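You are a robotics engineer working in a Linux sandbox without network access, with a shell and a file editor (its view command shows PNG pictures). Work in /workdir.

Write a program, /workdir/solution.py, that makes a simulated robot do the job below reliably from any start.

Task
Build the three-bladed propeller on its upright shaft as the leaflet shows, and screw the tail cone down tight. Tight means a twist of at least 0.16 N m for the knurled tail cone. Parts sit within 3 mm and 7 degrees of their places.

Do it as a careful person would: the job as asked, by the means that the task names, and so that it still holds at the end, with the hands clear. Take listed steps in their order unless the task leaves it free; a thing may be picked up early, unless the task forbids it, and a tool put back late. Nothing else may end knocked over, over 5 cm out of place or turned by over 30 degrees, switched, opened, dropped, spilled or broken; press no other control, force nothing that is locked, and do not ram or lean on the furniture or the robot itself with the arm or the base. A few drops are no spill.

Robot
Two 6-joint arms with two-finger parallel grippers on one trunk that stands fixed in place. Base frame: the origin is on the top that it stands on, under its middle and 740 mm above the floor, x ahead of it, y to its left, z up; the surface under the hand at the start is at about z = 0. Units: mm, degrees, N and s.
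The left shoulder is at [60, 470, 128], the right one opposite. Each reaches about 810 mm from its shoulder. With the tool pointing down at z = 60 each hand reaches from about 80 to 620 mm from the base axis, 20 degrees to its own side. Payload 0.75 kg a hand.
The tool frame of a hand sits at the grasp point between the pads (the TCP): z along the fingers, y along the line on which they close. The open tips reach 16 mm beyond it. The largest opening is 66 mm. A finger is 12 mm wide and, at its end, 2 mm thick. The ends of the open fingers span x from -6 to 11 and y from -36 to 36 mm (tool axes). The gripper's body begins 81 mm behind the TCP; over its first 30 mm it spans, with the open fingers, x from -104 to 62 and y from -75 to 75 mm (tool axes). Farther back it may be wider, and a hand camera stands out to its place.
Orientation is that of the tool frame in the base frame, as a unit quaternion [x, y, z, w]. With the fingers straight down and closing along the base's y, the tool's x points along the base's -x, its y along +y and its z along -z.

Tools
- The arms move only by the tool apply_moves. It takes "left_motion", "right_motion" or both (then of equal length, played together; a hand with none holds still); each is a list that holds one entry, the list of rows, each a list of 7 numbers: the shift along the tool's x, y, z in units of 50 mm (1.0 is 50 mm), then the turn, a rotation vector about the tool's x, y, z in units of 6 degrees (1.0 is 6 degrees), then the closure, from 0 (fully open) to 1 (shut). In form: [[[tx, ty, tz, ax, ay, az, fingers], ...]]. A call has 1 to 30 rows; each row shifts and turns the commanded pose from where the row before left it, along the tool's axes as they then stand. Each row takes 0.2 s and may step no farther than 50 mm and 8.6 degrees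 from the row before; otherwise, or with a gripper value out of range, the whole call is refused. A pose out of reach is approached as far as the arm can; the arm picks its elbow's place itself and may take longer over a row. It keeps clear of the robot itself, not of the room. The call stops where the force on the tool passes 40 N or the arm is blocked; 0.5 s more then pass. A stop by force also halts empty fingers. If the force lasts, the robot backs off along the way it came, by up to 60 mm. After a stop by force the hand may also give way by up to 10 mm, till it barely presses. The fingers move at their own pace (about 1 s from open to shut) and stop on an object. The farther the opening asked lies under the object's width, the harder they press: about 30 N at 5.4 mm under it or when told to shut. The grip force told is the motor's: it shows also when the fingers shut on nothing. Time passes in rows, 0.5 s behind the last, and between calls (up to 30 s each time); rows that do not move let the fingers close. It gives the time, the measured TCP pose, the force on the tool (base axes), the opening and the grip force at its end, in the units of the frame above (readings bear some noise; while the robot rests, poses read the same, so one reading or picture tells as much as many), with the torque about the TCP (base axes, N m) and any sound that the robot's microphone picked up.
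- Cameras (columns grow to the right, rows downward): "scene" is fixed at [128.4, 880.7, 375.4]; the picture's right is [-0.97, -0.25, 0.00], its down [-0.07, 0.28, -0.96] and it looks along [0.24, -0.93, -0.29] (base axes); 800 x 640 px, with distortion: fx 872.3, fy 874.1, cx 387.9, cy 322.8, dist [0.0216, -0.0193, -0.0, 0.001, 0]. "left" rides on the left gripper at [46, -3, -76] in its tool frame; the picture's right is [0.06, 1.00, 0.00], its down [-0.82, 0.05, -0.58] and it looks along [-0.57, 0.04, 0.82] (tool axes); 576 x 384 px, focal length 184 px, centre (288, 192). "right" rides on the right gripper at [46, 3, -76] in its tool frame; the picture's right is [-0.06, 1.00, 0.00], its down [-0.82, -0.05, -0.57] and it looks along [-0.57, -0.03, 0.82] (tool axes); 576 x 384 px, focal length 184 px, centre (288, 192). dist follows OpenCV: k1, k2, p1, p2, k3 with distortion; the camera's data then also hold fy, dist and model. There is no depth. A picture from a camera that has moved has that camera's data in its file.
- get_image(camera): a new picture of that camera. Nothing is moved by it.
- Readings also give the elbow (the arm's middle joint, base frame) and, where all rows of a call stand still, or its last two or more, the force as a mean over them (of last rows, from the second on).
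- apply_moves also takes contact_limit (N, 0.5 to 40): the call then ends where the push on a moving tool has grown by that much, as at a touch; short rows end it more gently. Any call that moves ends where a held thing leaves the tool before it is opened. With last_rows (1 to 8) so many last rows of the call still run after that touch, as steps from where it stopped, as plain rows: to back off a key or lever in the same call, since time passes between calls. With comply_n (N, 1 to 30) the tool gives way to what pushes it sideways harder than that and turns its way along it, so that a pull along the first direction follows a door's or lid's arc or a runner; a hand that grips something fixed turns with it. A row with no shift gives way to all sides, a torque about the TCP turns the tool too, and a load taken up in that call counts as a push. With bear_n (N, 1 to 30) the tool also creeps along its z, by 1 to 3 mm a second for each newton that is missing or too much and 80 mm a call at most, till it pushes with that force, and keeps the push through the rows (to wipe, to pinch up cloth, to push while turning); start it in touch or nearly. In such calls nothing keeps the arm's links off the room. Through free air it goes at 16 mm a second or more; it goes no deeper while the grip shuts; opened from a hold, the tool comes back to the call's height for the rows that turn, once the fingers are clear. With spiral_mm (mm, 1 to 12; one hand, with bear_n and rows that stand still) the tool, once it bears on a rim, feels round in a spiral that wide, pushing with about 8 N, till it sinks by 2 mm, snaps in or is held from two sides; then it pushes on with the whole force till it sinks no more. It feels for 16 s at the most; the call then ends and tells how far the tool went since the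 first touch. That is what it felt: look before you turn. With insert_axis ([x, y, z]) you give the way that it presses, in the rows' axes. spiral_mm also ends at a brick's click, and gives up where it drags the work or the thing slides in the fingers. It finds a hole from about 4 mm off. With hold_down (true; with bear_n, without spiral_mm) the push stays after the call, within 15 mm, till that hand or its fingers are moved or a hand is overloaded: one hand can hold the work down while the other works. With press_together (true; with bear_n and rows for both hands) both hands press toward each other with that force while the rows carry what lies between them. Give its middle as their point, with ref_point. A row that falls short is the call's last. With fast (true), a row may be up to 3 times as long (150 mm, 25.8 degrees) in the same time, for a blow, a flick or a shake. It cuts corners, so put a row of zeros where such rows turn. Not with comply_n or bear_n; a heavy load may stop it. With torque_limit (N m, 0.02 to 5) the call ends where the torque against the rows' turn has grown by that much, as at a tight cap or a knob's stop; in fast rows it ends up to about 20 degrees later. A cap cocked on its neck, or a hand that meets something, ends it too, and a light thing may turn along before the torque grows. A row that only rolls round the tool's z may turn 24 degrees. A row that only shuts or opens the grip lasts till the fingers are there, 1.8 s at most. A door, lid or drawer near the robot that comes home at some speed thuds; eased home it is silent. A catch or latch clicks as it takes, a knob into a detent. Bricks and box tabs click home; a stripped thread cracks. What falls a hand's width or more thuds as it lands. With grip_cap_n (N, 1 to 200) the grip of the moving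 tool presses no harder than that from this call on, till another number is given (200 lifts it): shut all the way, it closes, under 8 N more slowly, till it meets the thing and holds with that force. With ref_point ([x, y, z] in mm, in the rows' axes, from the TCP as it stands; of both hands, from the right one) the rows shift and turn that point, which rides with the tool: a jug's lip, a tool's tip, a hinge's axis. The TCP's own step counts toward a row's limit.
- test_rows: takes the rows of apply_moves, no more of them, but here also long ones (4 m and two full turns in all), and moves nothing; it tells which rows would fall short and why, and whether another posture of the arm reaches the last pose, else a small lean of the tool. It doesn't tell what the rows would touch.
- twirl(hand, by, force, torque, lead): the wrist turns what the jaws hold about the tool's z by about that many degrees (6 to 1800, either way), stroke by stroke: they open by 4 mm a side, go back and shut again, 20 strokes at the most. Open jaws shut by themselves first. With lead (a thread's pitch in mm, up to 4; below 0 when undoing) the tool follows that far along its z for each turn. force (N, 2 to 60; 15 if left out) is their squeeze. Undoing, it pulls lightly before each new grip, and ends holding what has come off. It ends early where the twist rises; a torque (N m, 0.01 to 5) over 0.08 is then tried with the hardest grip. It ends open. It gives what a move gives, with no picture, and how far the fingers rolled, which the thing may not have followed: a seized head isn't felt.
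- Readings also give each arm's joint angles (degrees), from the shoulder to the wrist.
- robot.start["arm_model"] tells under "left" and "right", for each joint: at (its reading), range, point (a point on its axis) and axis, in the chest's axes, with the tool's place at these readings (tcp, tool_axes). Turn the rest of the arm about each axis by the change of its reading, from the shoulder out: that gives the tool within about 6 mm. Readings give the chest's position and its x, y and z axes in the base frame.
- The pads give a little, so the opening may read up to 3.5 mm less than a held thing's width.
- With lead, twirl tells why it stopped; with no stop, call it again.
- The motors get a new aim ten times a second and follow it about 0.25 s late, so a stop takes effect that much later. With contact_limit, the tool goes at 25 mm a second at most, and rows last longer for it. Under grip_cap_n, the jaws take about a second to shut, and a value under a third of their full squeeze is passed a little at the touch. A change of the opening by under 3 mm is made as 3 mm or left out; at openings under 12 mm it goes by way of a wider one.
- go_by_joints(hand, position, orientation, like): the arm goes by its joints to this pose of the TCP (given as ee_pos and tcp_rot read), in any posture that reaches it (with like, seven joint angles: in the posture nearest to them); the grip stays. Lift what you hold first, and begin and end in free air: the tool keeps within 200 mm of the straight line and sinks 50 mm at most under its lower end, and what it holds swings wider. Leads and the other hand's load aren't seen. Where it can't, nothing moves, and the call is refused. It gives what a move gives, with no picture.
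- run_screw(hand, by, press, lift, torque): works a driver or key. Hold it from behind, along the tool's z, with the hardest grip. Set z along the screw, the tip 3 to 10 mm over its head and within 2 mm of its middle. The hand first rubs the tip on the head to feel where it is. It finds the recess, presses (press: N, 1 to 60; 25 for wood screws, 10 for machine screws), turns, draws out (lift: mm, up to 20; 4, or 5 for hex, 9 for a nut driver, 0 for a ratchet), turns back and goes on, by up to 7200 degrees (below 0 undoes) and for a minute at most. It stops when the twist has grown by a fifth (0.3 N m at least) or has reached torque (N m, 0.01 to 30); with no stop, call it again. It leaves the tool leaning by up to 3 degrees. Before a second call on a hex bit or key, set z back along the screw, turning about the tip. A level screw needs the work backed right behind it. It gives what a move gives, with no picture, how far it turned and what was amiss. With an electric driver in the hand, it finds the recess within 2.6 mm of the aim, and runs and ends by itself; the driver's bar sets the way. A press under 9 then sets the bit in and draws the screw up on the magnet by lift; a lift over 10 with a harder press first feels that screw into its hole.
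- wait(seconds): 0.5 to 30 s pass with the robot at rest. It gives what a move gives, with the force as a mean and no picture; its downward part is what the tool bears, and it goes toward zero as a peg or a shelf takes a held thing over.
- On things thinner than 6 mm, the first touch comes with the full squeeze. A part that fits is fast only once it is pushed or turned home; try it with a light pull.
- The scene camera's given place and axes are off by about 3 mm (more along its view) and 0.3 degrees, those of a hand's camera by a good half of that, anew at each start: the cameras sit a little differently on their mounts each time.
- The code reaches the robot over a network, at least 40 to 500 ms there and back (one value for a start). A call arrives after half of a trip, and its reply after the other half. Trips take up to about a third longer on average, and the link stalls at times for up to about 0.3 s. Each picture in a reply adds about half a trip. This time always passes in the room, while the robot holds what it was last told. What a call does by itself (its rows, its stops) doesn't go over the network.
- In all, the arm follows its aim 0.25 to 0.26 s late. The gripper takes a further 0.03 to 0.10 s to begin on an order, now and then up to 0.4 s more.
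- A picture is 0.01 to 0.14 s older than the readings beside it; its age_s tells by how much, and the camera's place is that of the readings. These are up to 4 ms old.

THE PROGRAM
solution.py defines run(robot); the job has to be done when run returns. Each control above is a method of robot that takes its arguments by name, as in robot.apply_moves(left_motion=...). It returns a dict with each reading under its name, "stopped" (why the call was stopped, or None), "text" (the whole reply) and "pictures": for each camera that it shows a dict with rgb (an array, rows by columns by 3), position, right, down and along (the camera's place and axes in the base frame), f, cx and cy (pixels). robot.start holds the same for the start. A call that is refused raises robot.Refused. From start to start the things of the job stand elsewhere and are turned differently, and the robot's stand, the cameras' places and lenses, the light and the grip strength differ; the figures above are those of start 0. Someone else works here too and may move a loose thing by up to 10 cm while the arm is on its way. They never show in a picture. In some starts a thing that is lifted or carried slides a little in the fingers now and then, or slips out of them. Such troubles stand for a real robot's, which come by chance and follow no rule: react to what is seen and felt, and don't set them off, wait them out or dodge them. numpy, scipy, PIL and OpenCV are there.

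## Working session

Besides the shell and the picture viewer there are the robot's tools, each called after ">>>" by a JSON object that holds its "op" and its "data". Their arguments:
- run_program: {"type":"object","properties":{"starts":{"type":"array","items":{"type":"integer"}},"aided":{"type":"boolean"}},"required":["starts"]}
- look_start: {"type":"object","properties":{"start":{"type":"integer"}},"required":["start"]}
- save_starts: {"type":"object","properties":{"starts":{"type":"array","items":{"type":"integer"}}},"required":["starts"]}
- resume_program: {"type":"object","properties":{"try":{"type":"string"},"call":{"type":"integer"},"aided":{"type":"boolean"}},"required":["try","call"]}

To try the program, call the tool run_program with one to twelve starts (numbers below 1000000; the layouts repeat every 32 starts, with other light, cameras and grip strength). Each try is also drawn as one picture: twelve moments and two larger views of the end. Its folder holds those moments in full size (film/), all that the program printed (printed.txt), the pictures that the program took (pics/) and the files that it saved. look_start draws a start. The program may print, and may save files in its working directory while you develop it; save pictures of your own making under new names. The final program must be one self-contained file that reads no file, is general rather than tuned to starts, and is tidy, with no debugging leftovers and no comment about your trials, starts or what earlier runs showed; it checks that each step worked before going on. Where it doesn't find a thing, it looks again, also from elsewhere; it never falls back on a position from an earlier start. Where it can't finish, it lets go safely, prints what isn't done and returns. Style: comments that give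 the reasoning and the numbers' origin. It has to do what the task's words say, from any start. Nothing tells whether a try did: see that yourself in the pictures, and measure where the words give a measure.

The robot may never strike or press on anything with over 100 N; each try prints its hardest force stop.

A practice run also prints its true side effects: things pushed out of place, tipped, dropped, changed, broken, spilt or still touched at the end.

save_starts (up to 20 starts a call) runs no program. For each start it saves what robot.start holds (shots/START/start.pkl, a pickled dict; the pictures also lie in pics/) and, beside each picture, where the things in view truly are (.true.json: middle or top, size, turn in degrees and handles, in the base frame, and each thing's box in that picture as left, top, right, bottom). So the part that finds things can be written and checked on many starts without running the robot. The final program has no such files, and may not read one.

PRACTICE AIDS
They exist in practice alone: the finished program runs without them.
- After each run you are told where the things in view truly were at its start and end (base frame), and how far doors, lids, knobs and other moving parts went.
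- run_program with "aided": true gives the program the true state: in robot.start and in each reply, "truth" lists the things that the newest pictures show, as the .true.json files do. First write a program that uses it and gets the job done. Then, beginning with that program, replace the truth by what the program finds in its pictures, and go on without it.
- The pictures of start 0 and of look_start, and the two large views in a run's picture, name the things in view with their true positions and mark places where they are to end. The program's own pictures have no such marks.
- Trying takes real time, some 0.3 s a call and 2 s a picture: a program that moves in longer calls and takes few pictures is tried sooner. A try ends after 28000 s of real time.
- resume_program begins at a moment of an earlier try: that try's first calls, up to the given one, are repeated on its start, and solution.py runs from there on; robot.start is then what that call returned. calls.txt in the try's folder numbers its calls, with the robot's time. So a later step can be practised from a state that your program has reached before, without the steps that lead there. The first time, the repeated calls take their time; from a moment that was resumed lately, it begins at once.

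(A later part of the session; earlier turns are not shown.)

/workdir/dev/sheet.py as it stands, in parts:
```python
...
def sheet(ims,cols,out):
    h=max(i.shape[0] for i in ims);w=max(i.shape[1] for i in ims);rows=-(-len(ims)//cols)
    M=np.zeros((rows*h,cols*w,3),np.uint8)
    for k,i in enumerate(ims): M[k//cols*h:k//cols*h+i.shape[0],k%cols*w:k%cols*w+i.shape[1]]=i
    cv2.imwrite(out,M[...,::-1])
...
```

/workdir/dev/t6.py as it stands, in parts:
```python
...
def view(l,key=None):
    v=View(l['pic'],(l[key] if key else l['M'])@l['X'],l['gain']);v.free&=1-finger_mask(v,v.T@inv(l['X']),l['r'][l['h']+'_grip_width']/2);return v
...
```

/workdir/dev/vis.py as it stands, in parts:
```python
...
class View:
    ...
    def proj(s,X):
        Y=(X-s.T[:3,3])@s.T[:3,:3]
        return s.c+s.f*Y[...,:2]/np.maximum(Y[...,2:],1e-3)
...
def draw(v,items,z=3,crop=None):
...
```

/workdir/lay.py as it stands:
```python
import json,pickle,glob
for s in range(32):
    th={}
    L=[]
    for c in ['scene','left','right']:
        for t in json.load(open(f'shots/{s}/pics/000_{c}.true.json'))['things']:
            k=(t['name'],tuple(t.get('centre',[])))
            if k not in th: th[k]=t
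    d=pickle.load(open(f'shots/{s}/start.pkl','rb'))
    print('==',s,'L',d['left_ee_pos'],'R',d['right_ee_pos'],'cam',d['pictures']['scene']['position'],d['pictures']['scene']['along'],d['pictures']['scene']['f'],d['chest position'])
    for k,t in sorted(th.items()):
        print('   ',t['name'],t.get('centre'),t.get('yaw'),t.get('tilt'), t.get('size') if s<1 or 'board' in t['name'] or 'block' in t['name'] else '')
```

```bash
cd /workdir; cat dev/shp.py dev/t6.py dev/t7.py dev/sheet.py; cat solution.py; python3 lay.py
```

```text
from t6 import *
from scipy.spatial import cKDTree
def shape_step(groups,make,p,sig=1.,prior=(5,5,5,.05,.05,.05),psd=1.):
    """make(p)->list of (model,outline). groups: lists of (view,T); each group has a free pose."""
    ms=make(p);n=len(p);dP=[[] for _ in ms];F=lambda m:np.c_[m.P,2*(m.n1+m.n2),3*abs(m.t)]
    for k in range(n):
        q=np.array(p,float);q[k]+=.03
        for (m,_),(m2,_),o in zip(ms,make(q),dP):
            j=cKDTree(F(m2)).query(F(m))[1];d=m2.P[j]-m.P;d-=(d*m.t).sum(1)[:,None]*m.t;d[np.linalg.norm(d,axis=1)>.12]=0;o.append(d/.03)
    dP=[np.array(d) for d in dP];A=np.eye(n)/psd**2;b=np.zeros(n);sc=np.zeros((len(ms),2))
    for items in groups:
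        J=[];E=[];W=[];c=items[0][1][:3,3]
        for v,T in items:
          for k,(m,ol) in enumerate(ms):
            M=measure(v,m,T,np.ceil(2.2*sig),ol,[(o,T) for o,_ in ms if o is not m])
            if not M: continue
            e,w=assign(M,np.zeros(len(M['w'])),sig);sc[k]+=w.sum(),M['w'].sum()
            J.append(np.c_[np.einsum('kij,ij->ik',dP[k][:,M['i']],M['g']@T[:3,:3]),M['g'],np.cross(M['X']-c,M['g'])]);E.append(e);W.append(w/sig**2)
        if not J: continue
        J,E,W=map(np.concatenate,(J,E,W));H=(J*W[:,None]).T@J;g=J.T@(W*E);K=np.linalg.inv(H[n:,n:]+np.diag(1/np.array(prior)**2))
        A+=H[:n,:n]-H[:n,n:]@K@H[n:,:n];b+=g[:n]-H[:n,n:]@K@g[n:]
    return np.array(p)+np.linalg.solve(A,b),np.sqrt(np.diag(np.linalg.inv(A))),sc[:,0]/(sc[:,1]+1e-9)
def its(v,ms,T): return [(v,m,T,ol,[(o,T) for o,_ in ms if o is not m]) for m,ol in ms]
def fixture(p):
    ax,ay,h,r,bd,br,bh,sr,tr,ty,px,py,pw,ph,p0,pp,rx,ry,ro,ri,rh,x0,x1,y0,y1=p;cx,cy=-25,0
    pts=[box((cx-ax+r-r*np.cos(e),cx+ax-r+r*np.cos(e)),(cy-ay+r,cy+ay-r),(h-r+r*np.sin(e),)) for e in np.arange(5)*np.pi/8]+[box((cx-ax+r,cx+ax-r),(cy-ay+r-r*np.cos(e),cy+ay-r+r*np.cos(e)),(h-r+r*np.sin(e),)) for e in np.arange(5)*np.pi/8]
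    blk=Model([np.vstack(pts+[box((cx-ax,cx+ax),(cy-ay+r,cy+ay-r),(12,)),box((cx-ax+r,cx+ax-r),(cy-ay,cy+ay),(12,))])],step=3);blk.only((blk.P[:,2]>h-r-.01)&(abs(blk.P[:,:2]-[cx,cy]).min(1)<52))
    bolts=Model([lathe([(br,h),(br,h+bh)],12,(cx+a*bd,cy+b*bd)) for a in (-1,1) for b in (-1,1)]+[lathe([(sr,h),(sr,ty)],24,(cx,cy)),lathe([(tr,ty),(tr,115)],24,(cx,cy))],step=2)
    bolts.only(bolts.P[:,2]>h+.01)
    pegs=Model([box((x-pw,x+pw),(py-px,py+px),(12,ph)) for x in (p0-pp,p0,p0+pp)]+[lathe([(ro,12),(ro,rh)],32,(rx,ry))],holes=[((rx,ry,rh),ri,1)],step=2);pegs.only(pegs.P[:,2]>12.1)
    brd=Model([box((x0,x1),(y0,y1),(0,12))],step=5);top=Model([box((x0,x1),(y0,y1),(0,12))],step=5);top.only(top.P[:,2]>11.9)
    return [(brd,'board'),(blk,'block'),(bolts,'onblue'),(pegs,False),(top,False)]
def frames(h,a):
    u=a[1]+OFF;f=a[1]+a[2];R0=Rz(a[0]);e=SH[h]+R0@[L1*np.sin(u),0,L1*np.cos(u)];w=e+R0@[L2*np.sin(f),0,L2*np.cos(f)]
    R3=R0@Ry(f)@Rz(a[3]);T=fk(h,a)
    return np.array([SH[h],SH[h],e,w,w,w]),np.array([[0,0,1],R0[:,1],R0[:,1],R3[:,2],R3[:,1],T[:3,2]]),T
def jac(h,a):
    P,X,T=frames(h,a);return np.c_[np.cross(X,T[:3,3]-P),X].T
def grav(h,a):
    P,X,T=frames(h,a);M=[(.8,(P[1]+P[2])/2,1),(.9,(P[2]+P[3])/2,2),(1.,xf(T,np.array([-15,0,-120])),5)]
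    return np.array([sum(m*9.81e-3*X[i]@np.cross(p-P[i],[0,0,-1]) for m,p,k in M if i<=k) for i in range(6)])
from vis import *
from sheet import *
board=Model([box((-125,125),(-270,270),(0,12))],step=5)
def blk(a=55,h=36,r=1): return Model([np.vstack([box((-a,a),(-a+r,a-r),(12,h-r)),box((-a+r,a-r),(-a,a),(12,h-r)),box((-a+r,a-r),(-a+r,a-r),(h,))])],step=3)
def prep(run,L=None):
    L=L or pickle.load(open(f'../runs/{run}/log.pkl','rb'));out=[]
    for h in SH:
        Ls=[l for l in L if l['h']==h and np.linalg.norm(l['M'][:3,3]-l['C'][:3,3])<30]
        if not Ls: continue
        gain=np.median([wb_finger(l['pic']) for l in Ls],0)
        X=inv(Ls[0]['M'])@campose(Ls[0]['pic']);m=fingers(33.05)
        G,sc,_=fit([(View(l['pic'],X,gain),m,np.eye(4),'finger',[]) for l in Ls[:5]],X[:3,3],[2,2,2,.002,.002,.002],(5,4,2.5,1.5,1,.7,.7));X=inv(G)@X
        c=[]
        for l in Ls:
            b=[t for t in l['things'] if 'board' in t['name']][0]['centre'];l['B']=T_(np.eye(3),[b[0],b[1],0]);l['X']=X
            v=View(l['pic']);g=np.stack(np.mgrid[0:576:4,0:150:4],-1).reshape(-1,2);P=v.onz(g,12)-b;I=v.rgb[g[:,1],g[:,0]].astype(float)
            c.append(I[(abs(P[:,0])<110)&(abs(P[:,1])<255)&(I.max(1)<250)]+1)
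        c=np.concatenate(c);gain=np.exp(np.array([.17,0,-.3])-np.median(np.log(c/c[:,1:2]),0))
        for l in Ls: l['gain']=gain
        out+=Ls
    return out
def view(l,key=None):
    v=View(l['pic'],(l[key] if key else l['M'])@l['X'],l['gain']);v.free&=1-finger_mask(v,v.T@inv(l['X']),l['r'][l['h']+'_grip_width']/2);return v
def locate(l,v,block,sigs=(12,10,7,4,2.5,1.5,1,.7)):
    TB=l['B'];TK=TB@T_(np.eye(3),[-25,0,0]);c=l['M'][:3,3]
    G,sc,H=fit([(v,board,TB,'board',[(block,TK)]),(v,block,TK,'block',[])],c,[5,5,5,.04,.04,.04],sigs)
    v.T=inv(G)@v.T;l['W']=v.T@inv(l['X']);l['H']=H;l['sc']=sc;return sc
if __name__=='__main__':
    A=[]
    for s in (1,4,7,12): 
        L=prep(f'007_start{s}')
        for l in L: l['s']=s
        A+=L
    S=[l for l in A if 'block' in l['tag'] or 'half' in l['tag']][::2];V=[view(l) for l in S]
    for l,v in zip(S,V): locate(l,v,blk())
    for a in (54.5,55,55.5,56):
        print(a,[round(np.mean([locate(l,v,blk(a,h),(2,1,.7)) for l,v in zip(S,V)]),3) for h in (33,34,35,36,37,38)])
    pickle.dump(A,open('A.pkl','wb'))
from shp import *
A=pickle.load(open('A.pkl','rb'));V=[view(l,'W') for l in A]
p=[56,56,37.5,2,44,4.2,5,4.8,4.5,99,9,-142,11,24,-.5,80,15,130,18,9,18,-125.5,124.5,-270,270]
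def loc(l,v,ms,sigs,pr=(5,5,5,.04,.04,.04)):
    G,sc,H=fit(its(v,ms,l['B']),l['M'][:3,3],pr,sigs);v.T=inv(G)@v.T;l['W']=v.T@inv(l['X']);l['H']=H-np.diag(1/np.array(pr)**2.);l['sc']=sc
def feat(l):
    a=ik(l['h'],l['M']);J=jac(l['h'],a);t=grav(l['h'],a);return np.c_[J*D,J*D*t]
def err(l): return np.r_[l['W'][:3,3]-l['M'][:3,3],lg(l['W'][:3,:3]@l['M'][:3,:3].T)]
def model(show=False):
  for s in (1,4,7,12):
    for h in SH:
        Ls=[l for l in A if l['s']==s and l['h']==h];w=np.ones(len(Ls));S=np.diag(np.array([.5,.5,.5,.003,.003,.003])**2)
        Ws=[np.linalg.inv(np.linalg.inv(l['H']+1e-6*np.eye(6))+S) for l in Ls]
        for it in range(10):
            N=np.diag(1/np.array([1]*6+[.3,.3,.3,1,1,1.])**2);b=0
            for l,W,k in zip(Ls,Ws,w): F=feat(l);N=N+k*F.T@W@F;b=b+k*F.T@W@err(l)
            x=np.linalg.solve(N,b);R=[err(l)-feat(l)@x for l in Ls];chi=np.array([r@W@r for r,W in zip(R,Ws)]);w=1/(1+chi/6)
        for l in Ls: e=feat(l)@x;l['P']=T_(rv(e[3:])@l['M'][:3,:3],l['M'][:3,3]+e[:3])
        if show: print(s,h,x,np.sort(chi).round().astype(int))
for it in range(7):
    ms=fixture(p);model()
    for l,v in zip(A,V):
        v.T=l['P']@l['X'];loc(l,v,ms[:2],(4,2.5),(1.5,1.5,1.5,.01,.01,.01));loc(l,v,ms,(1.5,1,.7),(3,3,3,.02,.02,.02))
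    p,sd,sc=shape_step([[(v,l['B'])] for l,v in zip(A,V) if l['sc']>.55],fixture,p,1)
print(p,sc);model(True)
pickle.dump(A,open('A.pkl','wb'))
for l in A:
  if l['s'] in (1,12):
    sd=np.sqrt(np.diag(np.linalg.inv(l['H']+1e-6*np.eye(6))))
    if sd[:3].max()<1.2: print(l['s'],l['h'][0],'%.2f %.1f'%(l['sc'],sd[:3].max()),l['W'][:3,3]-l['P'][:3,3],lg(l['W'][:3,:3]@l['P'][:3,:3].T)/D,l['tag'])
import sys,pickle,cv2,numpy as np
def sheet(ims,cols,out):
    h=max(i.shape[0] for i in ims);w=max(i.shape[1] for i in ims);rows=-(-len(ims)//cols)
    M=np.zeros((rows*h,cols*w,3),np.uint8)
    for k,i in enumerate(ims): M[k//cols*h:k//cols*h+i.shape[0],k%cols*w:k%cols*w+i.shape[1]]=i
    cv2.imwrite(out,M[...,::-1])
def lab(im,t):
    im=np.ascontiguousarray(im).copy();cv2.putText(im,t,(3,14),0,.5,(0,0,0),3);cv2.putText(im,t,(3,14),0,.5,(255,255,0),1);return im
import sys
sys.path.insert(0,'/workdir/dev')
from kin import *
def bx(x,y,z): return [[a,b,c] for a in x for b in y for c in z]
HAND=np.array(bx((-2,8),(-35,35),(16,))+bx((-15,18),(-46,46),(-12,))+bx((-29,32),(-59,59),(-45,))+bx((-25,25),(-76,0,76),(-81,-105))+bx((-122,-60),(-26,26),(-100,-150))+bx((64,),(0,),(-78,-100))+bx((-45,45),(-45,45),(-150,-230)),float)
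def run(robot):
    log=[];A={h:Arm(robot,h,log) for h in SH}
    for h in SH: A[h].go(A[h].C)
    def S(h): return 1 if h=='left' else -1
    for h in SH: A[h].go(tool([330,S(h)*360,230]))
    tr={}
    def note(t):
        for x in t or []:
            if 'centre' in x: tr[(x['name'],tuple(x['centre']))]=x
    note(robot.start['truth'])
    for h in SH:
        for p,yaw,pitch in (([380,S(h)*250,230],0,15),([400,S(h)*50,230],0,15),([280,S(h)*50,230],0,15)):
            T=tool(p,yaw,pitch)
            if ik(h,T) is None: print('skip',p);continue
            A[h].go(T);A[h].snap('survey');note(log[-1]['truth'])
        A[h].go(tool([330,S(h)*360,230]))
    things=list(tr.values());get=lambda n:[t for t in things if n in t['name']]
    lf=get('leaflet')[0];bl=np.array(get('block')[0]['centre']);rng=np.random.default_rng(int(abs(lf['centre'][0]*lf['centre'][1])))
    def ok(h,T):
        a=ik(h,T)
        if a is None or a[2]<25*D or abs(a[5])>165*D or not 15*D<a[4]<120*D or abs(a[3])>80*D: return False
        P=HAND@T[:3,:3].T+T[:3,3]
        x=(P-lf['centre'])@Rz((lf['yaw']+90)*D)[:,0]+96.5-P[:,2]*.45
        if ((x>-20)&(P[:,2]<290)).any(): return False
        if ((abs(P[:,:2]-bl[:2]).max(1)<70)&(P[:,2]<62)).any() or P[:,2].min()<38: return False
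        Q=inv(T)@[bl[0],bl[1],115,1]
        return not(-135<Q[0]<80 and abs(Q[1])<90 and Q[2]<-50) and not (abs(Q[0])<45 and abs(Q[1])<75 and Q[2]<38)
    for h in SH:
        a=A[h]
        for t in sorted(things,key=lambda t:-S(h)*t['centre'][1]):
            c=np.array(t['centre'])
            if any(n in t['name'] for n in('leaflet','board','duster')) or t['name'].split()[-1] not in ('bearing','washer','half','vane','cone','block'): continue
            if S(h)*c[1]<0 and not ('block' in t['name'] and S(h)*c[1]>-30): continue
            if 'block' in t['name']: c=c+[0,0,40]
            n=0
            for k in range(200):
                T=tool(c,rng.uniform(-180,180),rng.uniform(-25,25) if n!=0 else rng.uniform(10,30),rng.uniform(-15,15))@T_(np.eye(3),[rng.uniform(-10,10),rng.uniform(-6,6),-rng.uniform(48,70)])
                U=T.copy();U[2,3]=max(U[2,3],165)
                if not(ok(h,T) and ok(h,U)): continue
                V=a.C.copy();V[2,3]=max(V[2,3],165)
                try:
                    if not all(ok(h,X) for X in path(h,V,U)): continue
                except TypeError: continue
                a.go(V,U,T);a.snap(t['name']);log[-1]['part']=t;n+=1
                if n==3: break
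        V=a.C.copy();V[2,3]=max(V[2,3],165);a.go(V,tool([330,S(h)*360,230]))
    for l in log: l['things']=things;l['truth']=None
    pickle.dump(log,open('log.pkl','wb'));print(len(log))
== 0 L [291.0, 301.4, 346.0] R [351.2, -45.6, 231.3] cam [128.4 880.7 375.4] [ 0.2375 -0.9262 -0.2928] 872.3 [0.2, 0.0, 128.1]
    blue shaft block [320.0, 75.0, 64.0] -90.0 0 [112.0, 112.0, 103.0]
    dowelled hub half [429.0, 113.0, 23.0] 1.0 0 [52.0, 52.0, 22.0]
    flanged stern bearing [229.0, 179.0, 26.0] 163.0 0 [32.0, 32.0, 28.0]
    knurled tail cone [460.0, 302.0, 26.0] 39.0 107 [32.0, 32.0, 38.0]
    propeller board [345.0, 75.0, 18.0] -90.0 0 [540.0, 250.0, 36.0]
    propeller leaflet [620.0, 134.0, 133.0] -92.0 0 [420.0, 193.0, 265.0]
    propeller vane [163.0, -8.0, 6.0] -92.0 19 [76.0, 46.0, 24.0]
    propeller vane [345.0, -100.0, 18.0] -172.0 19 [76.0, 46.0, 24.0]
    propeller vane [463.0, -75.0, 17.0] 67.0 16 [76.0, 46.0, 24.0]
    red thrust washer [270.0, 280.0, 22.0] -90.0 0 [32.0, 32.0, 4.0]
    toothed hub half [360.0, 290.0, 22.0] -90.0 0 [52.0, 52.0, 20.0]
    yellow duster [329.0, 556.0, 13.0] None None None
== 1 L [356.3, 325.7, 233.8] R [351.1, -49.5, 231.4] cam [-164.6  532.6  758.9] [ 0.461  -0.5431 -0.7018] 855.4 [0.3, -0.1, 128.1]
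    blue shaft block [320.0, 25.0, 64.0] -90.0 0 [112.0, 112.0, 103.0]
    dowelled hub half [396.0, 205.0, 23.0] 49.0 0 
    flanged stern bearing [183.0, 269.0, 14.0] 92.0 103 
    knurled tail cone [458.0, -52.0, 26.0] 83.0 107 
    propeller board [345.0, 25.0, 18.0] -90.0 0 [540.0, 250.0, 36.0]
    propeller leaflet [612.0, -19.0, 133.0] -90.0 0 
    propeller vane [206.0, -154.0, 10.0] 76.0 49 
    propeller vane [343.0, -147.0, 30.0] -90.0 3 
    propeller vane [448.0, -151.0, 18.0] -90.0 19 
    red thrust washer [270.0, 230.0, 22.0] -90.0 0 
    toothed hub half [433.0, 110.0, 22.0] -109.0 0 
    yellow duster [328.0, 506.0, 13.0] None None 
== 2 L [367.2, 247.5, 233.0] R [289.7, -20.1, 231.1] cam [-372.7  554.4  346.9] [ 0.7377 -0.635  -0.2292] 872.3 [-0.0, -0.1, 127.9]
    blue shaft block [270.0, -75.0, 64.0] -90.0 0 [112.0, 112.0, 103.0]
    dowelled hub half [315.0, 126.0, 23.0] 71.0 0 
    flanged stern bearing [162.0, 211.0, 19.0] 43.0 24 
    knurled tail cone [448.0, -154.0, 14.0] -25.0 110 
    propeller board [295.0, -75.0, 18.0] -90.0 0 [540.0, 250.0, 36.0]
    propeller leaflet [573.0, -55.0, 133.0] -92.0 0 
    propeller vane [161.0, -304.0, 11.0] -71.0 5 
    propeller vane [212.0, 64.0, 18.0] 176.0 19 
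    propeller vane [407.0, -185.0, 17.0] -6.0 27 
    red thrust washer [220.0, 130.0, 22.0] -90.0 0 
    toothed hub half [405.0, 39.0, 22.0] -65.0 0 
    yellow duster [278.0, 406.0, 13.0] None None 
== 3 L [314.5, 163.0, 233.0] R [274.9, -92.7, 286.2] cam [-147.6  948.4  641.4] [ 0.3914 -0.8103 -0.4361] 872.3 [-0.0, 0.1, 127.8]
    blue shaft block [320.0, 25.0, 64.0] -90.0 0 [112.0, 112.0, 103.0]
    dowelled hub half [360.0, 155.0, 29.0] -90.0 0 
    flanged stern bearing [326.0, -78.0, 26.0] -89.0 0 
    knurled tail cone [434.0, 87.0, 26.0] -134.0 107 
    propeller board [345.0, 25.0, 18.0] -90.0 0 [540.0, 250.0, 36.0]
    propeller leaflet [629.0, 37.0, 133.0] -91.0 0 
    propeller vane [207.0, -173.0, 13.0] 167.0 28 
    propeller vane [308.0, -195.0, 18.0] 115.0 19 
    propeller vane [473.0, -35.0, 13.0] 29.0 29 
    red thrust washer [270.0, 230.0, 22.0] -90.0 0 
    toothed hub half [432.0, 214.0, 22.0] 178.0 0 
    yellow duster [328.0, 506.0, 13.0] None None 
== 4 L [298.2, 191.3, 284.9] R [281.7, -70.3, 283.5] cam [-366.7  526.9  501.6] [ 0.6831 -0.6176 -0.3898] 872.3 [-0.2, -0.1, 128.1]
    blue shaft block [270.0, -75.0, 64.0] -90.0 0 [112.0, 112.0, 103.0]
    dowelled hub half [435.0, -79.0, 18.0] -107.0 21 
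    flanged stern bearing [258.0, 209.0, 20.0] -8.0 31 
    knurled tail cone [369.0, -161.0, 26.0] 125.0 107 
    propeller board [295.0, -75.0, 18.0] -90.0 0 [540.0, 250.0, 36.0]
    propeller leaflet [578.0, -105.0, 133.0] -90.0 0 
    propeller vane [131.0, -184.0, 6.0] -25.0 19 
    propeller vane [151.0, 111.0, 13.0] 173.0 20 
    propeller vane [373.0, -247.0, 30.0] -90.0 3 
    red thrust washer [220.0, 130.0, 22.0] -90.0 0 
    toothed hub half [392.0, 91.0, 22.0] 12.0 0 
    yellow duster [278.0, 406.0, 13.0] None None 
== 5 L [307.8, 175.9, 261.1] R [283.5, -61.9, 267.3] cam [-283.9  552.9  339.2] [ 0.6974 -0.6863 -0.2064] 872.3 [-0.0, -0.1, 127.9]
< truncated lines 237-337 >
    yellow duster [328.0, 456.0, 13.0] None None 
== 13 L [303.7, 288.8, 342.9] R [395.9, -469.5, 204.8] cam [-43.2 790.5 385. ] [ 0.4293 -0.8549 -0.2914] 861.5 [0.1, 0.0, 127.9]
    blue shaft block [320.0, 75.0, 64.0] -90.0 0 [112.0, 112.0, 103.0]
    dowelled hub half [430.0, 166.0, 23.0] 6.0 0 
    flanged stern bearing [304.0, 338.0, 26.0] -63.0 0 
    knurled tail cone [377.0, 308.0, 26.0] 90.0 107 
    propeller board [345.0, 75.0, 18.0] -90.0 0 [540.0, 250.0, 36.0]
    propeller leaflet [611.0, 86.0, 133.0] -94.0 0 
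    propeller vane [221.0, 104.0, 16.0] -96.0 7 
    propeller vane [332.0, -132.0, 18.0] 83.0 19 
    propeller vane [431.0, 63.0, 18.0] 177.0 19 
    red thrust washer [270.0, 280.0, 22.0] -90.0 0 
    toothed hub half [443.0, 294.0, 22.0] -161.0 0 
    yellow duster [329.0, 556.0, 13.0] None None 
== 14 L [334.9, 116.2, 231.9] R [312.2, -166.9, 280.8] cam [-16.1 817.4 317.2] [ 0.4368 -0.8716 -0.2223] 845.9 [0.1, 0.1, 128.2]
    blue shaft block [320.0, 75.0, 64.0] -90.0 0 [112.0, 112.0, 103.0]
    dowelled hub half [454.0, -14.0, 23.0] 38.0 0 
    flanged stern bearing [342.0, -24.0, 26.0] 75.0 0 
    knurled tail cone [440.0, 250.0, 26.0] -86.0 107 
    propeller board [345.0, 75.0, 18.0] -90.0 0 [540.0, 250.0, 36.0]
    propeller leaflet [616.0, 183.0, 133.0] -89.0 0 
    propeller vane [298.0, -107.0, 18.0] 168.0 19 
    propeller vane [376.0, -200.0, 16.0] -167.0 49 
    propeller vane [452.0, 160.0, 15.0] -177.0 29 
    red thrust washer [270.0, 280.0, 22.0] -90.0 0 
    toothed hub half [461.0, 82.0, 22.0] -96.0 0 
== 15 L [295.0, 197.1, 291.6] R [279.0, -77.9, 275.1] cam [  60.4 -588.8  755.9] [ 0.2285  0.655  -0.7203] 741.6 [0.1, -0.0, 128.1]
    blue shaft block [320.0, -25.0, 64.0] -90.0 0 [112.0, 112.0, 103.0]
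    dowelled hub half [436.0, -39.0, 23.0] 54.0 0 
    flanged stern bearing [228.0, 231.0, 26.0] -29.0 0 
    knurled tail cone [418.0, 131.0, 26.0] 98.0 107 
    propeller board [345.0, -25.0, 18.0] -90.0 0 [540.0, 250.0, 36.0]
    propeller leaflet [621.0, -33.0, 133.0] -91.0 0 
    propeller vane [191.0, -243.0, 6.0] 107.0 19 
    propeller vane [343.0, -197.0, 30.0] -90.0 3 
    propeller vane [440.0, 48.0, 18.0] 154.0 19 
    red thrust washer [270.0, 180.0, 22.0] -90.0 0 
    toothed hub half [478.0, 197.0, 18.0] -7.0 19 
    yellow duster [329.0, 456.0, 13.0] None None 
== 16 L [330.6, 257.4, 260.4] R [349.7, -57.8, 231.6] cam [ 75.3 813.8 320.8] [ 0.3655 -0.9067 -0.2104] 866.1 [-0.0, -0.1, 127.9]
    blue shaft block [320.0, 75.0, 64.0] -90.0 0 [112.0, 112.0, 103.0]
    dowelled hub half [424.0, 141.0, 23.0] 115.0 0 
    flanged stern bearing [264.0, 223.0, 26.0] -171.0 0 
    knurled tail cone [484.0, 236.0, 16.0] -160.0 90 
    propeller board [345.0, 75.0, 18.0] -90.0 0 [540.0, 250.0, 36.0]
    propeller leaflet [626.0, 86.0, 133.0] -89.0 0 
    propeller vane [173.0, 65.0, 6.0] 75.0 19 
    propeller vane [316.0, -198.0, 16.0] -170.0 53 
    propeller vane [441.0, -15.0, 18.0] -36.0 19 
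    red thrust washer [270.0, 280.0, 22.0] -90.0 0 
    toothed hub half [382.0, 300.0, 22.0] -157.0 0 
    yellow duster [328.0, 556.0, 13.0] None None 
== 17 L [347.1, 233.1, 233.4] R [349.7, -56.2, 231.8] cam [-568.9 1812.7  707.6] [ 0.4339 -0.8563 -0.28  ] 872.3 [0.1, 0.1, 128.0]
    blue shaft block [320.0, 25.0, 64.0] -90.0 0 [112.0, 112.0, 103.0]
    dowelled hub half [435.0, 105.0, 23.0] 81.0 0 
    flanged stern bearing [342.0, 275.0, 26.0] 98.0 0 
    knurled tail cone [454.0, -33.0, 26.0] -45.0 107 
    propeller board [345.0, 25.0, 18.0] -90.0 0 [540.0, 250.0, 36.0]
    propeller leaflet [621.0, 33.0, 133.0] -93.0 0 
    propeller vane [264.0, -189.0, 18.0] -104.0 19 
    propeller vane [423.0, -242.0, 16.0] -28.0 16 
    propeller vane [450.0, -146.0, 17.0] 2.0 25 
    red thrust washer [270.0, 230.0, 22.0] -90.0 0 
    toothed hub half [408.0, 234.0, 22.0] 7.0 0 
    yellow duster [329.0, 506.0, 13.0] None None 
== 18 L [326.2, 139.3, 232.3] R [317.0, -157.1, 233.2] cam [-234.5  582.3  485. ] [ 0.5729 -0.7131 -0.4042] 863.1 [0.1, -0.1, 128.1]
    blue shaft block [320.0, -25.0, 64.0] -90.0 0 [112.0, 112.0, 103.0]
    dowelled hub half [460.0, 7.0, 23.0] 103.0 0 
    flanged stern bearing [188.0, 187.0, 14.0] -80.0 103 
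    knurled tail cone [455.0, -120.0, 26.0] -17.0 107 
    propeller board [345.0, -25.0, 18.0] -90.0 0 [540.0, 250.0, 36.0]
    propeller leaflet [613.0, -28.0, 133.0] -91.0 0 
    propeller vane [183.0, -64.0, 6.0] -128.0 19 
    propeller vane [313.0, -218.0, 18.0] 131.0 19 
    propeller vane [457.0, -224.0, 18.0] 113.0 19 
    red thrust washer [270.0, 180.0, 22.0] -90.0 0 
    toothed hub half [402.0, 101.0, 22.0] 174.0 0 
    yellow duster [328.0, 456.0, 13.0] None None 
== 19 L [324.1, 143.5, 233.1] R [322.7, -145.4, 261.5] cam [120.  772.5 387.4] [ 0.17   -0.9455 -0.2778] 818.9 [-0.0, 0.0, 128.0]
    blue shaft block [320.0, -25.0, 64.0] -90.0 0 [112.0, 112.0, 103.0]
    dowelled hub half [442.0, -107.0, 23.0] 165.0 0 
    flanged stern bearing [232.0, 88.0, 26.0] 176.0 0 
    knurled tail cone [443.0, -1.0, 26.0] 67.0 107 
    propeller board [345.0, -25.0, 18.0] -90.0 0 [540.0, 250.0, 36.0]
    propeller leaflet [619.0, -10.0, 133.0] -89.0 0 
    propeller vane [170.0, -15.0, 6.0] 123.0 19 
    propeller vane [347.0, -219.0, 18.0] -64.0 19 
    propeller vane [460.0, -242.0, 17.0] 28.0 25 
    red thrust washer [270.0, 180.0, 22.0] -90.0 0 
    toothed hub half [442.0, 192.0, 22.0] 81.0 0 
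    yellow duster [328.0, 456.0, 13.0] None None 
== 20 L [312.2, 167.8, 232.5] R [313.5, -165.1, 274.5] cam [163.1 704.5 482.3] [ 0.2272 -0.8509 -0.4737] 872.3 [-0.0, -0.0, 127.9]
    blue shaft block [320.0, -25.0, 64.0] -90.0 0 [112.0, 112.0, 103.0]
    dowelled hub half [431.0, -33.0, 23.0] 158.0 0 
    flanged stern bearing [270.0, 105.0, 26.0] -90.0 0 
    knurled tail cone [503.0, 159.0, 14.0] 8.0 107 
    propeller board [345.0, -25.0, 18.0] -90.0 0 [540.0, 250.0, 36.0]
    propeller leaflet [621.0, -61.0, 133.0] -92.0 0 
    propeller vane [171.0, -32.0, 6.0] 106.0 19 
    propeller vane [342.0, -230.0, 18.0] 167.0 19 
    propeller vane [463.0, 75.0, 16.0] -8.0 35 
    red thrust washer [270.0, 180.0, 22.0] -90.0 0 
    toothed hub half [399.0, 199.0, 22.0] -1.0 0 
    yellow duster [328.0, 456.0, 13.0] None None 
== 21 L [319.8, 152.7, 232.4] R [311.2, -169.2, 233.5] cam [-243.2  528.7  457.3] [ 0.6049 -0.7093 -0.3618] 872.3 [-0.1, 0.1, 128.0]
    blue shaft block [270.0, -75.0, 64.0] -90.0 0 [112.0, 112.0, 103.0]
    dowelled hub half [435.0, 2.0, 18.0] -11.0 20 
    flanged stern bearing [362.0, 210.0, 20.0] -71.0 29 
    knurled tail cone [444.0, 94.0, 14.0] 101.0 107 
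    propeller board [295.0, -75.0, 18.0] -90.0 0 [540.0, 250.0, 36.0]
    propeller leaflet [575.0, -75.0, 133.0] -90.0 0 
    propeller vane [123.0, -147.0, 6.0] -59.0 19 
    propeller vane [293.0, -247.0, 30.0] -90.0 3 
    propeller vane [410.0, -117.0, 16.0] -145.0 34 
    red thrust washer [220.0, 130.0, 22.0] -90.0 0 
    toothed hub half [372.0, 102.0, 22.0] 164.0 0 
    yellow duster [279.0, 406.0, 13.0] None None 
== 22 L [302.3, 289.8, 335.4] R [395.6, -469.7, 204.6] cam [ 12.8 763.2 377.1] [ 0.4541 -0.8421 -0.291 ] 832.1 [0.1, -0.1, 128.0]
    blue shaft block [320.0, 75.0, 64.0] -90.0 0 [112.0, 112.0, 103.0]
    dowelled hub half [479.0, 291.0, 20.0] 27.0 27 
    flanged stern bearing [301.0, 204.0, 26.0] -157.0 0 
    knurled tail cone [512.0, 174.0, 14.0] 2.0 110 
    propeller board [345.0, 75.0, 18.0] -90.0 0 [540.0, 250.0, 36.0]
    propeller vane [214.0, -164.0, 13.0] 11.0 31 
    propeller vane [343.0, -97.0, 30.0] -90.0 3 
    propeller vane [467.0, 24.0, 15.0] -12.0 39 
    red thrust washer [270.0, 280.0, 22.0] -90.0 0 
    toothed hub half [360.0, 290.0, 22.0] -90.0 0 
    yellow duster [329.0, 556.0, 13.0] None None 
== 23 L [354.3, 223.1, 233.0] R [338.5, -105.7, 262.7] cam [-260.9 -518.   399.7] [ 0.6758  0.6679 -0.3117] 840.5 [0.1, -0.1, 128.1]
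    blue shaft block [320.0, 25.0, 64.0] -90.0 0 [112.0, 112.0, 103.0]
    dowelled hub half [436.0, 24.0, 23.0] -121.0 0 
    flanged stern bearing [296.0, 157.0, 26.0] 73.0 0 
    knurled tail cone [451.0, -38.0, 26.0] 50.0 107 
    propeller board [345.0, 25.0, 18.0] -90.0 0 [540.0, 250.0, 36.0]
    propeller leaflet [612.0, 60.0, 133.0] -91.0 0 
    propeller vane [204.0, -156.0, 9.0] 88.0 45 
    propeller vane [343.0, -147.0, 30.0] -90.0 3 
    propeller vane [416.0, -186.0, 18.0] -109.0 19 
    red thrust washer [270.0, 230.0, 22.0] -90.0 0 
    toothed hub half [447.0, 249.0, 22.0] -176.0 0 
    yellow duster [329.0, 506.0, 13.0] None None 
== 24 L [299.4, 190.1, 292.1] R [282.0, -68.0, 264.8] cam [170.  772.3 442. ] [ 0.1326 -0.8979 -0.4197] 852.1 [0.0, -0.0, 128.0]
    blue shaft block [320.0, 25.0, 64.0] -90.0 0 [112.0, 112.0, 103.0]
    dowelled hub half [360.0, 155.0, 29.0] -90.0 0 
    flanged stern bearing [276.0, 130.0, 26.0] 73.0 0 
    knurled tail cone [454.0, 137.0, 26.0] 165.0 107 
    propeller board [345.0, 25.0, 18.0] -90.0 0 [540.0, 250.0, 36.0]
    propeller leaflet [616.0, 14.0, 133.0] -91.0 0 
    propeller vane [250.0, -143.0, 18.0] -48.0 19 
    propeller vane [343.0, -147.0, 30.0] -90.0 3 
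    propeller vane [415.0, 48.0, 18.0] 96.0 19 
    red thrust washer [270.0, 230.0, 22.0] -90.0 0 
    toothed hub half [437.0, 221.0, 22.0] -37.0 0 
    yellow duster [329.0, 506.0, 13.0] None None 
== 25 L [362.8, 208.8, 233.3] R [332.4, -122.9, 232.7] cam [-192.1  594.4  340.7] [ 0.5628 -0.7968 -0.22  ] 872.3 [-0.1, -0.0, 127.9]
    blue shaft block [270.0, -75.0, 64.0] -90.0 0 [112.0, 112.0, 103.0]
    dowelled hub half [371.0, -10.0, 23.0] 84.0 0 
    flanged stern bearing [300.0, 210.0, 20.0] 112.0 29 
    knurled tail cone [450.0, 122.0, 14.0] 19.0 110 
    propeller board [295.0, -75.0, 18.0] -90.0 0 [540.0, 250.0, 36.0]
    propeller leaflet [565.0, -74.0, 133.0] -89.0 0 
    propeller vane [162.0, -337.0, 12.0] 141.0 46 
    propeller vane [274.0, -192.0, 18.0] 168.0 19 
    propeller vane [391.0, -296.0, 18.0] 137.0 19 
    red thrust washer [220.0, 130.0, 22.0] -90.0 0 
    toothed hub half [349.0, 135.0, 22.0] -92.0 0 
    yellow duster [278.0, 406.0, 13.0] None None 
== 26 L [337.4, 109.1, 264.5] R [317.7, -156.8, 233.0] cam [-300.3 -530.3  467.5] [ 0.6814  0.6087 -0.4065] 832.4 [-0.0, 0.2, 128.1]
    blue shaft block [270.0, -75.0, 64.0] -90.0 0 [112.0, 112.0, 103.0]
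    dowelled hub half [410.0, -22.0, 23.0] 12.0 0 
    flanged stern bearing [381.0, 229.0, 14.0] 177.0 103 
    knurled tail cone [394.0, -153.0, 26.0] -102.0 107 
    propeller board [295.0, -75.0, 18.0] -90.0 0 [540.0, 250.0, 36.0]
    propeller leaflet [560.0, -76.0, 133.0] -91.0 0 
    propeller vane [185.0, -255.0, 18.0] 99.0 19 
    propeller vane [293.0, -247.0, 30.0] -90.0 3 
    propeller vane [373.0, -247.0, 30.0] -90.0 3 
    red thrust washer [220.0, 130.0, 22.0] -90.0 0 
    toothed hub half [310.0, 140.0, 22.0] -90.0 0 
    yellow duster [279.0, 406.0, 13.0] None None 
== 27 L [294.2, 197.5, 286.7] R [351.3, -44.7, 231.0] cam [ 66.6 924.5 410.7] [ 0.1607 -0.9303 -0.3296] 872.3 [0.1, 0.1, 128.1]
    blue shaft block [320.0, 75.0, 64.0] -90.0 0 [112.0, 112.0, 103.0]
    dowelled hub half [438.0, -10.0, 23.0] -168.0 0 
    flanged stern bearing [198.0, 361.0, 14.0] -111.0 103 
    knurled tail cone [394.0, 276.0, 26.0] 99.0 107 
    propeller board [345.0, 75.0, 18.0] -90.0 0 [540.0, 250.0, 36.0]
    propeller leaflet [609.0, -42.0, 133.0] -91.0 0 
    propeller vane [212.0, 107.0, 11.0] -77.0 5 
    propeller vane [309.0, -74.0, 18.0] 139.0 19 
    propeller vane [403.0, -140.0, 18.0] 76.0 19 
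    red thrust washer [270.0, 280.0, 22.0] -90.0 0 
    toothed hub half [436.0, 107.0, 22.0] -116.0 0 
    yellow duster [329.0, 556.0, 13.0] None None 
== 28 L [297.7, 332.3, 271.1] R [289.7, -10.7, 231.4] cam [-780.5 1858.   753.3] [ 0.4923 -0.8193 -0.294 ] 872.3 [-0.1, -0.0, 128.0]
    blue shaft block [320.0, 75.0, 64.0] -90.0 0 [112.0, 112.0, 103.0]
    dowelled hub half [449.0, 27.0, 23.0] 45.0 0 
    flanged stern bearing [257.0, 383.0, 14.0] -168.0 103 
    knurled tail cone [454.0, 151.0, 26.0] -22.0 107 
    propeller board [345.0, 75.0, 18.0] -90.0 0 [540.0, 250.0, 36.0]
    propeller leaflet [612.0, 54.0, 133.0] -90.0 0 
    propeller vane [194.0, -24.0, 12.0] 34.0 26 
    propeller vane [343.0, -97.0, 30.0] -90.0 3 
    propeller vane [453.0, -121.0, 17.0] 34.0 22 
    red thrust washer [270.0, 280.0, 22.0] -90.0 0 
    toothed hub half [360.0, 290.0, 22.0] -90.0 0 
    yellow duster [329.0, 556.0, 13.0] None None 
== 29 L [360.2, 212.9, 233.3] R [331.9, -124.9, 232.7] cam [167.3 743.3 335.6] [ 0.1725 -0.9581 -0.2286] 818.2 [-0.0, 0.2, 128.0]
    blue shaft block [320.0, -25.0, 64.0] -90.0 0 [112.0, 112.0, 103.0]
    dowelled hub half [360.0, 105.0, 29.0] -90.0 0 
    flanged stern bearing [297.0, 127.0, 26.0] 116.0 0 
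    knurled tail cone [429.0, -123.0, 26.0] -69.0 107 
    propeller board [345.0, -25.0, 18.0] -90.0 0 [540.0, 250.0, 36.0]
    propeller leaflet [628.0, 6.0, 133.0] -91.0 0 
    propeller vane [187.0, -137.0, 6.0] 91.0 19 
    propeller vane [345.0, -225.0, 18.0] -42.0 19 
    propeller vane [453.0, 15.0, 18.0] 120.0 19 
    red thrust washer [270.0, 180.0, 22.0] -90.0 0 
    toothed hub half [409.0, 202.0, 22.0] -68.0 0 
    yellow duster [329.0, 456.0, 13.0] None None 
== 30 L [297.6, 294.9, 322.8] R [352.0, -40.2, 231.1] cam [-16.8 847.1 380. ] [ 0.3254 -0.9085 -0.2622] 827.9 [-0.0, -0.1, 128.1]
    blue shaft block [320.0, 75.0, 64.0] -90.0 0 [112.0, 112.0, 103.0]
    dowelled hub half [426.0, -7.0, 23.0] -59.0 0 
    flanged stern bearing [185.0, 319.0, 14.0] -71.0 103 
    knurled tail cone [511.0, 130.0, 14.0] -40.0 110 
    propeller board [345.0, 75.0, 18.0] -90.0 0 [540.0, 250.0, 36.0]
    propeller leaflet [623.0, 78.0, 133.0] -91.0 0 
    propeller vane [216.0, -87.0, 14.0] -106.0 12 
    propeller vane [343.0, -97.0, 30.0] -90.0 3 
    propeller vane [418.0, -129.0, 18.0] 1.0 19 
    red thrust washer [270.0, 280.0, 22.0] -90.0 0 
    toothed hub half [360.0, 290.0, 22.0] -90.0 0 
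    yellow duster [329.0, 556.0, 13.0] None None 
== 31 L [311.6, 168.7, 232.9] R [280.0, -75.3, 261.5] cam [-228.4  614.9  318.8] [ 0.583  -0.7879 -0.1986] 872.3 [-0.0, 0.0, 128.1]
    blue shaft block [270.0, -75.0, 64.0] -90.0 0 [112.0, 112.0, 103.0]
    dowelled hub half [313.0, 116.0, 23.0] -74.0 0 
    flanged stern bearing [241.0, 211.0, 20.0] -1.0 26 
    knurled tail cone [374.0, 111.0, 26.0] -146.0 107 
    propeller board [295.0, -75.0, 18.0] -90.0 0 [540.0, 250.0, 36.0]
    propeller leaflet [575.0, -7.0, 133.0] -89.0 0 
    propeller vane [107.0, -6.0, 6.0] -174.0 19 
    propeller vane [268.0, -199.0, 18.0] -165.0 19 
    propeller vane [375.0, -304.0, 18.0] -29.0 19 
    red thrust washer [220.0, 130.0, 22.0] -90.0 0 
    toothed hub half [412.0, 36.0, 22.0] -76.0 0 
    yellow duster [279.0, 406.0, 13.0] None None 
```

View /workdir/start0/pics/000_scene.png

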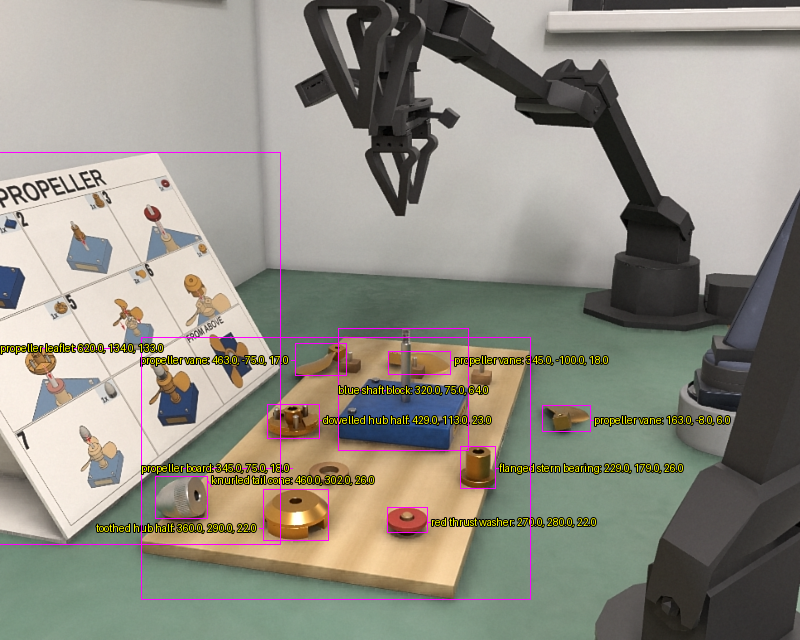

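View /workdir/start0/pics/000_right.png

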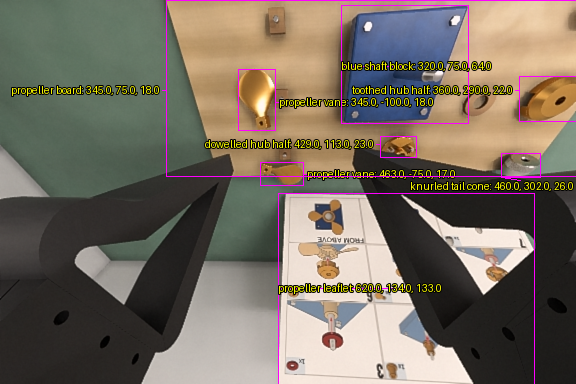

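```bash
cd /workdir/dev; cat > t10.py <<'E'
from shp import *
A=pickle.load(open('A.pkl','rb'))
import collections
by=collections.defaultdict(list)
for l in A:
    if 'part' in l: by[l['part']['name']].append(l)
for n,Ls in by.items():
    print(n,len(Ls))
    if 'block' in n: continue
    ims=[]
    for l in Ls[:24]:
        v=view(l,'P');c=v.proj(np.array(l['part']['centre'],float));r=55 if 'vane' in n else 45
        if 'washer' in n or 'bearing' in n or 'cone' in n: r=34
        ims.append(lab(cv2.resize(draw(v,[],4,(c[0],c[1],r)),(330,330)),'%d %s t%d'%(l['s'],l['h'][0],l['part']['tilt'] if 'tilt' in l['part'] else -1)))
    sheet(ims[:12],4,'/workdir/pics/p_%s.png'%n.split()[0 if 'half' in n else -1])
print(A[10]['part'])
E
python3 t10.py
```

```text
flanged stern bearing 12
red thrust washer 12
dowelled hub half 12
toothed hub half 12
blue shaft block 18
propeller vane 27
knurled tail cone 12
{'name': 'dowelled hub half', 'centre': [396.0, 205.0, 23.0], 'size': [52.0, 52.0, 22.0], 'yaw': 49.0, 'tilt': 0, 'foot_top_z': [12.0, 34.0]}
```

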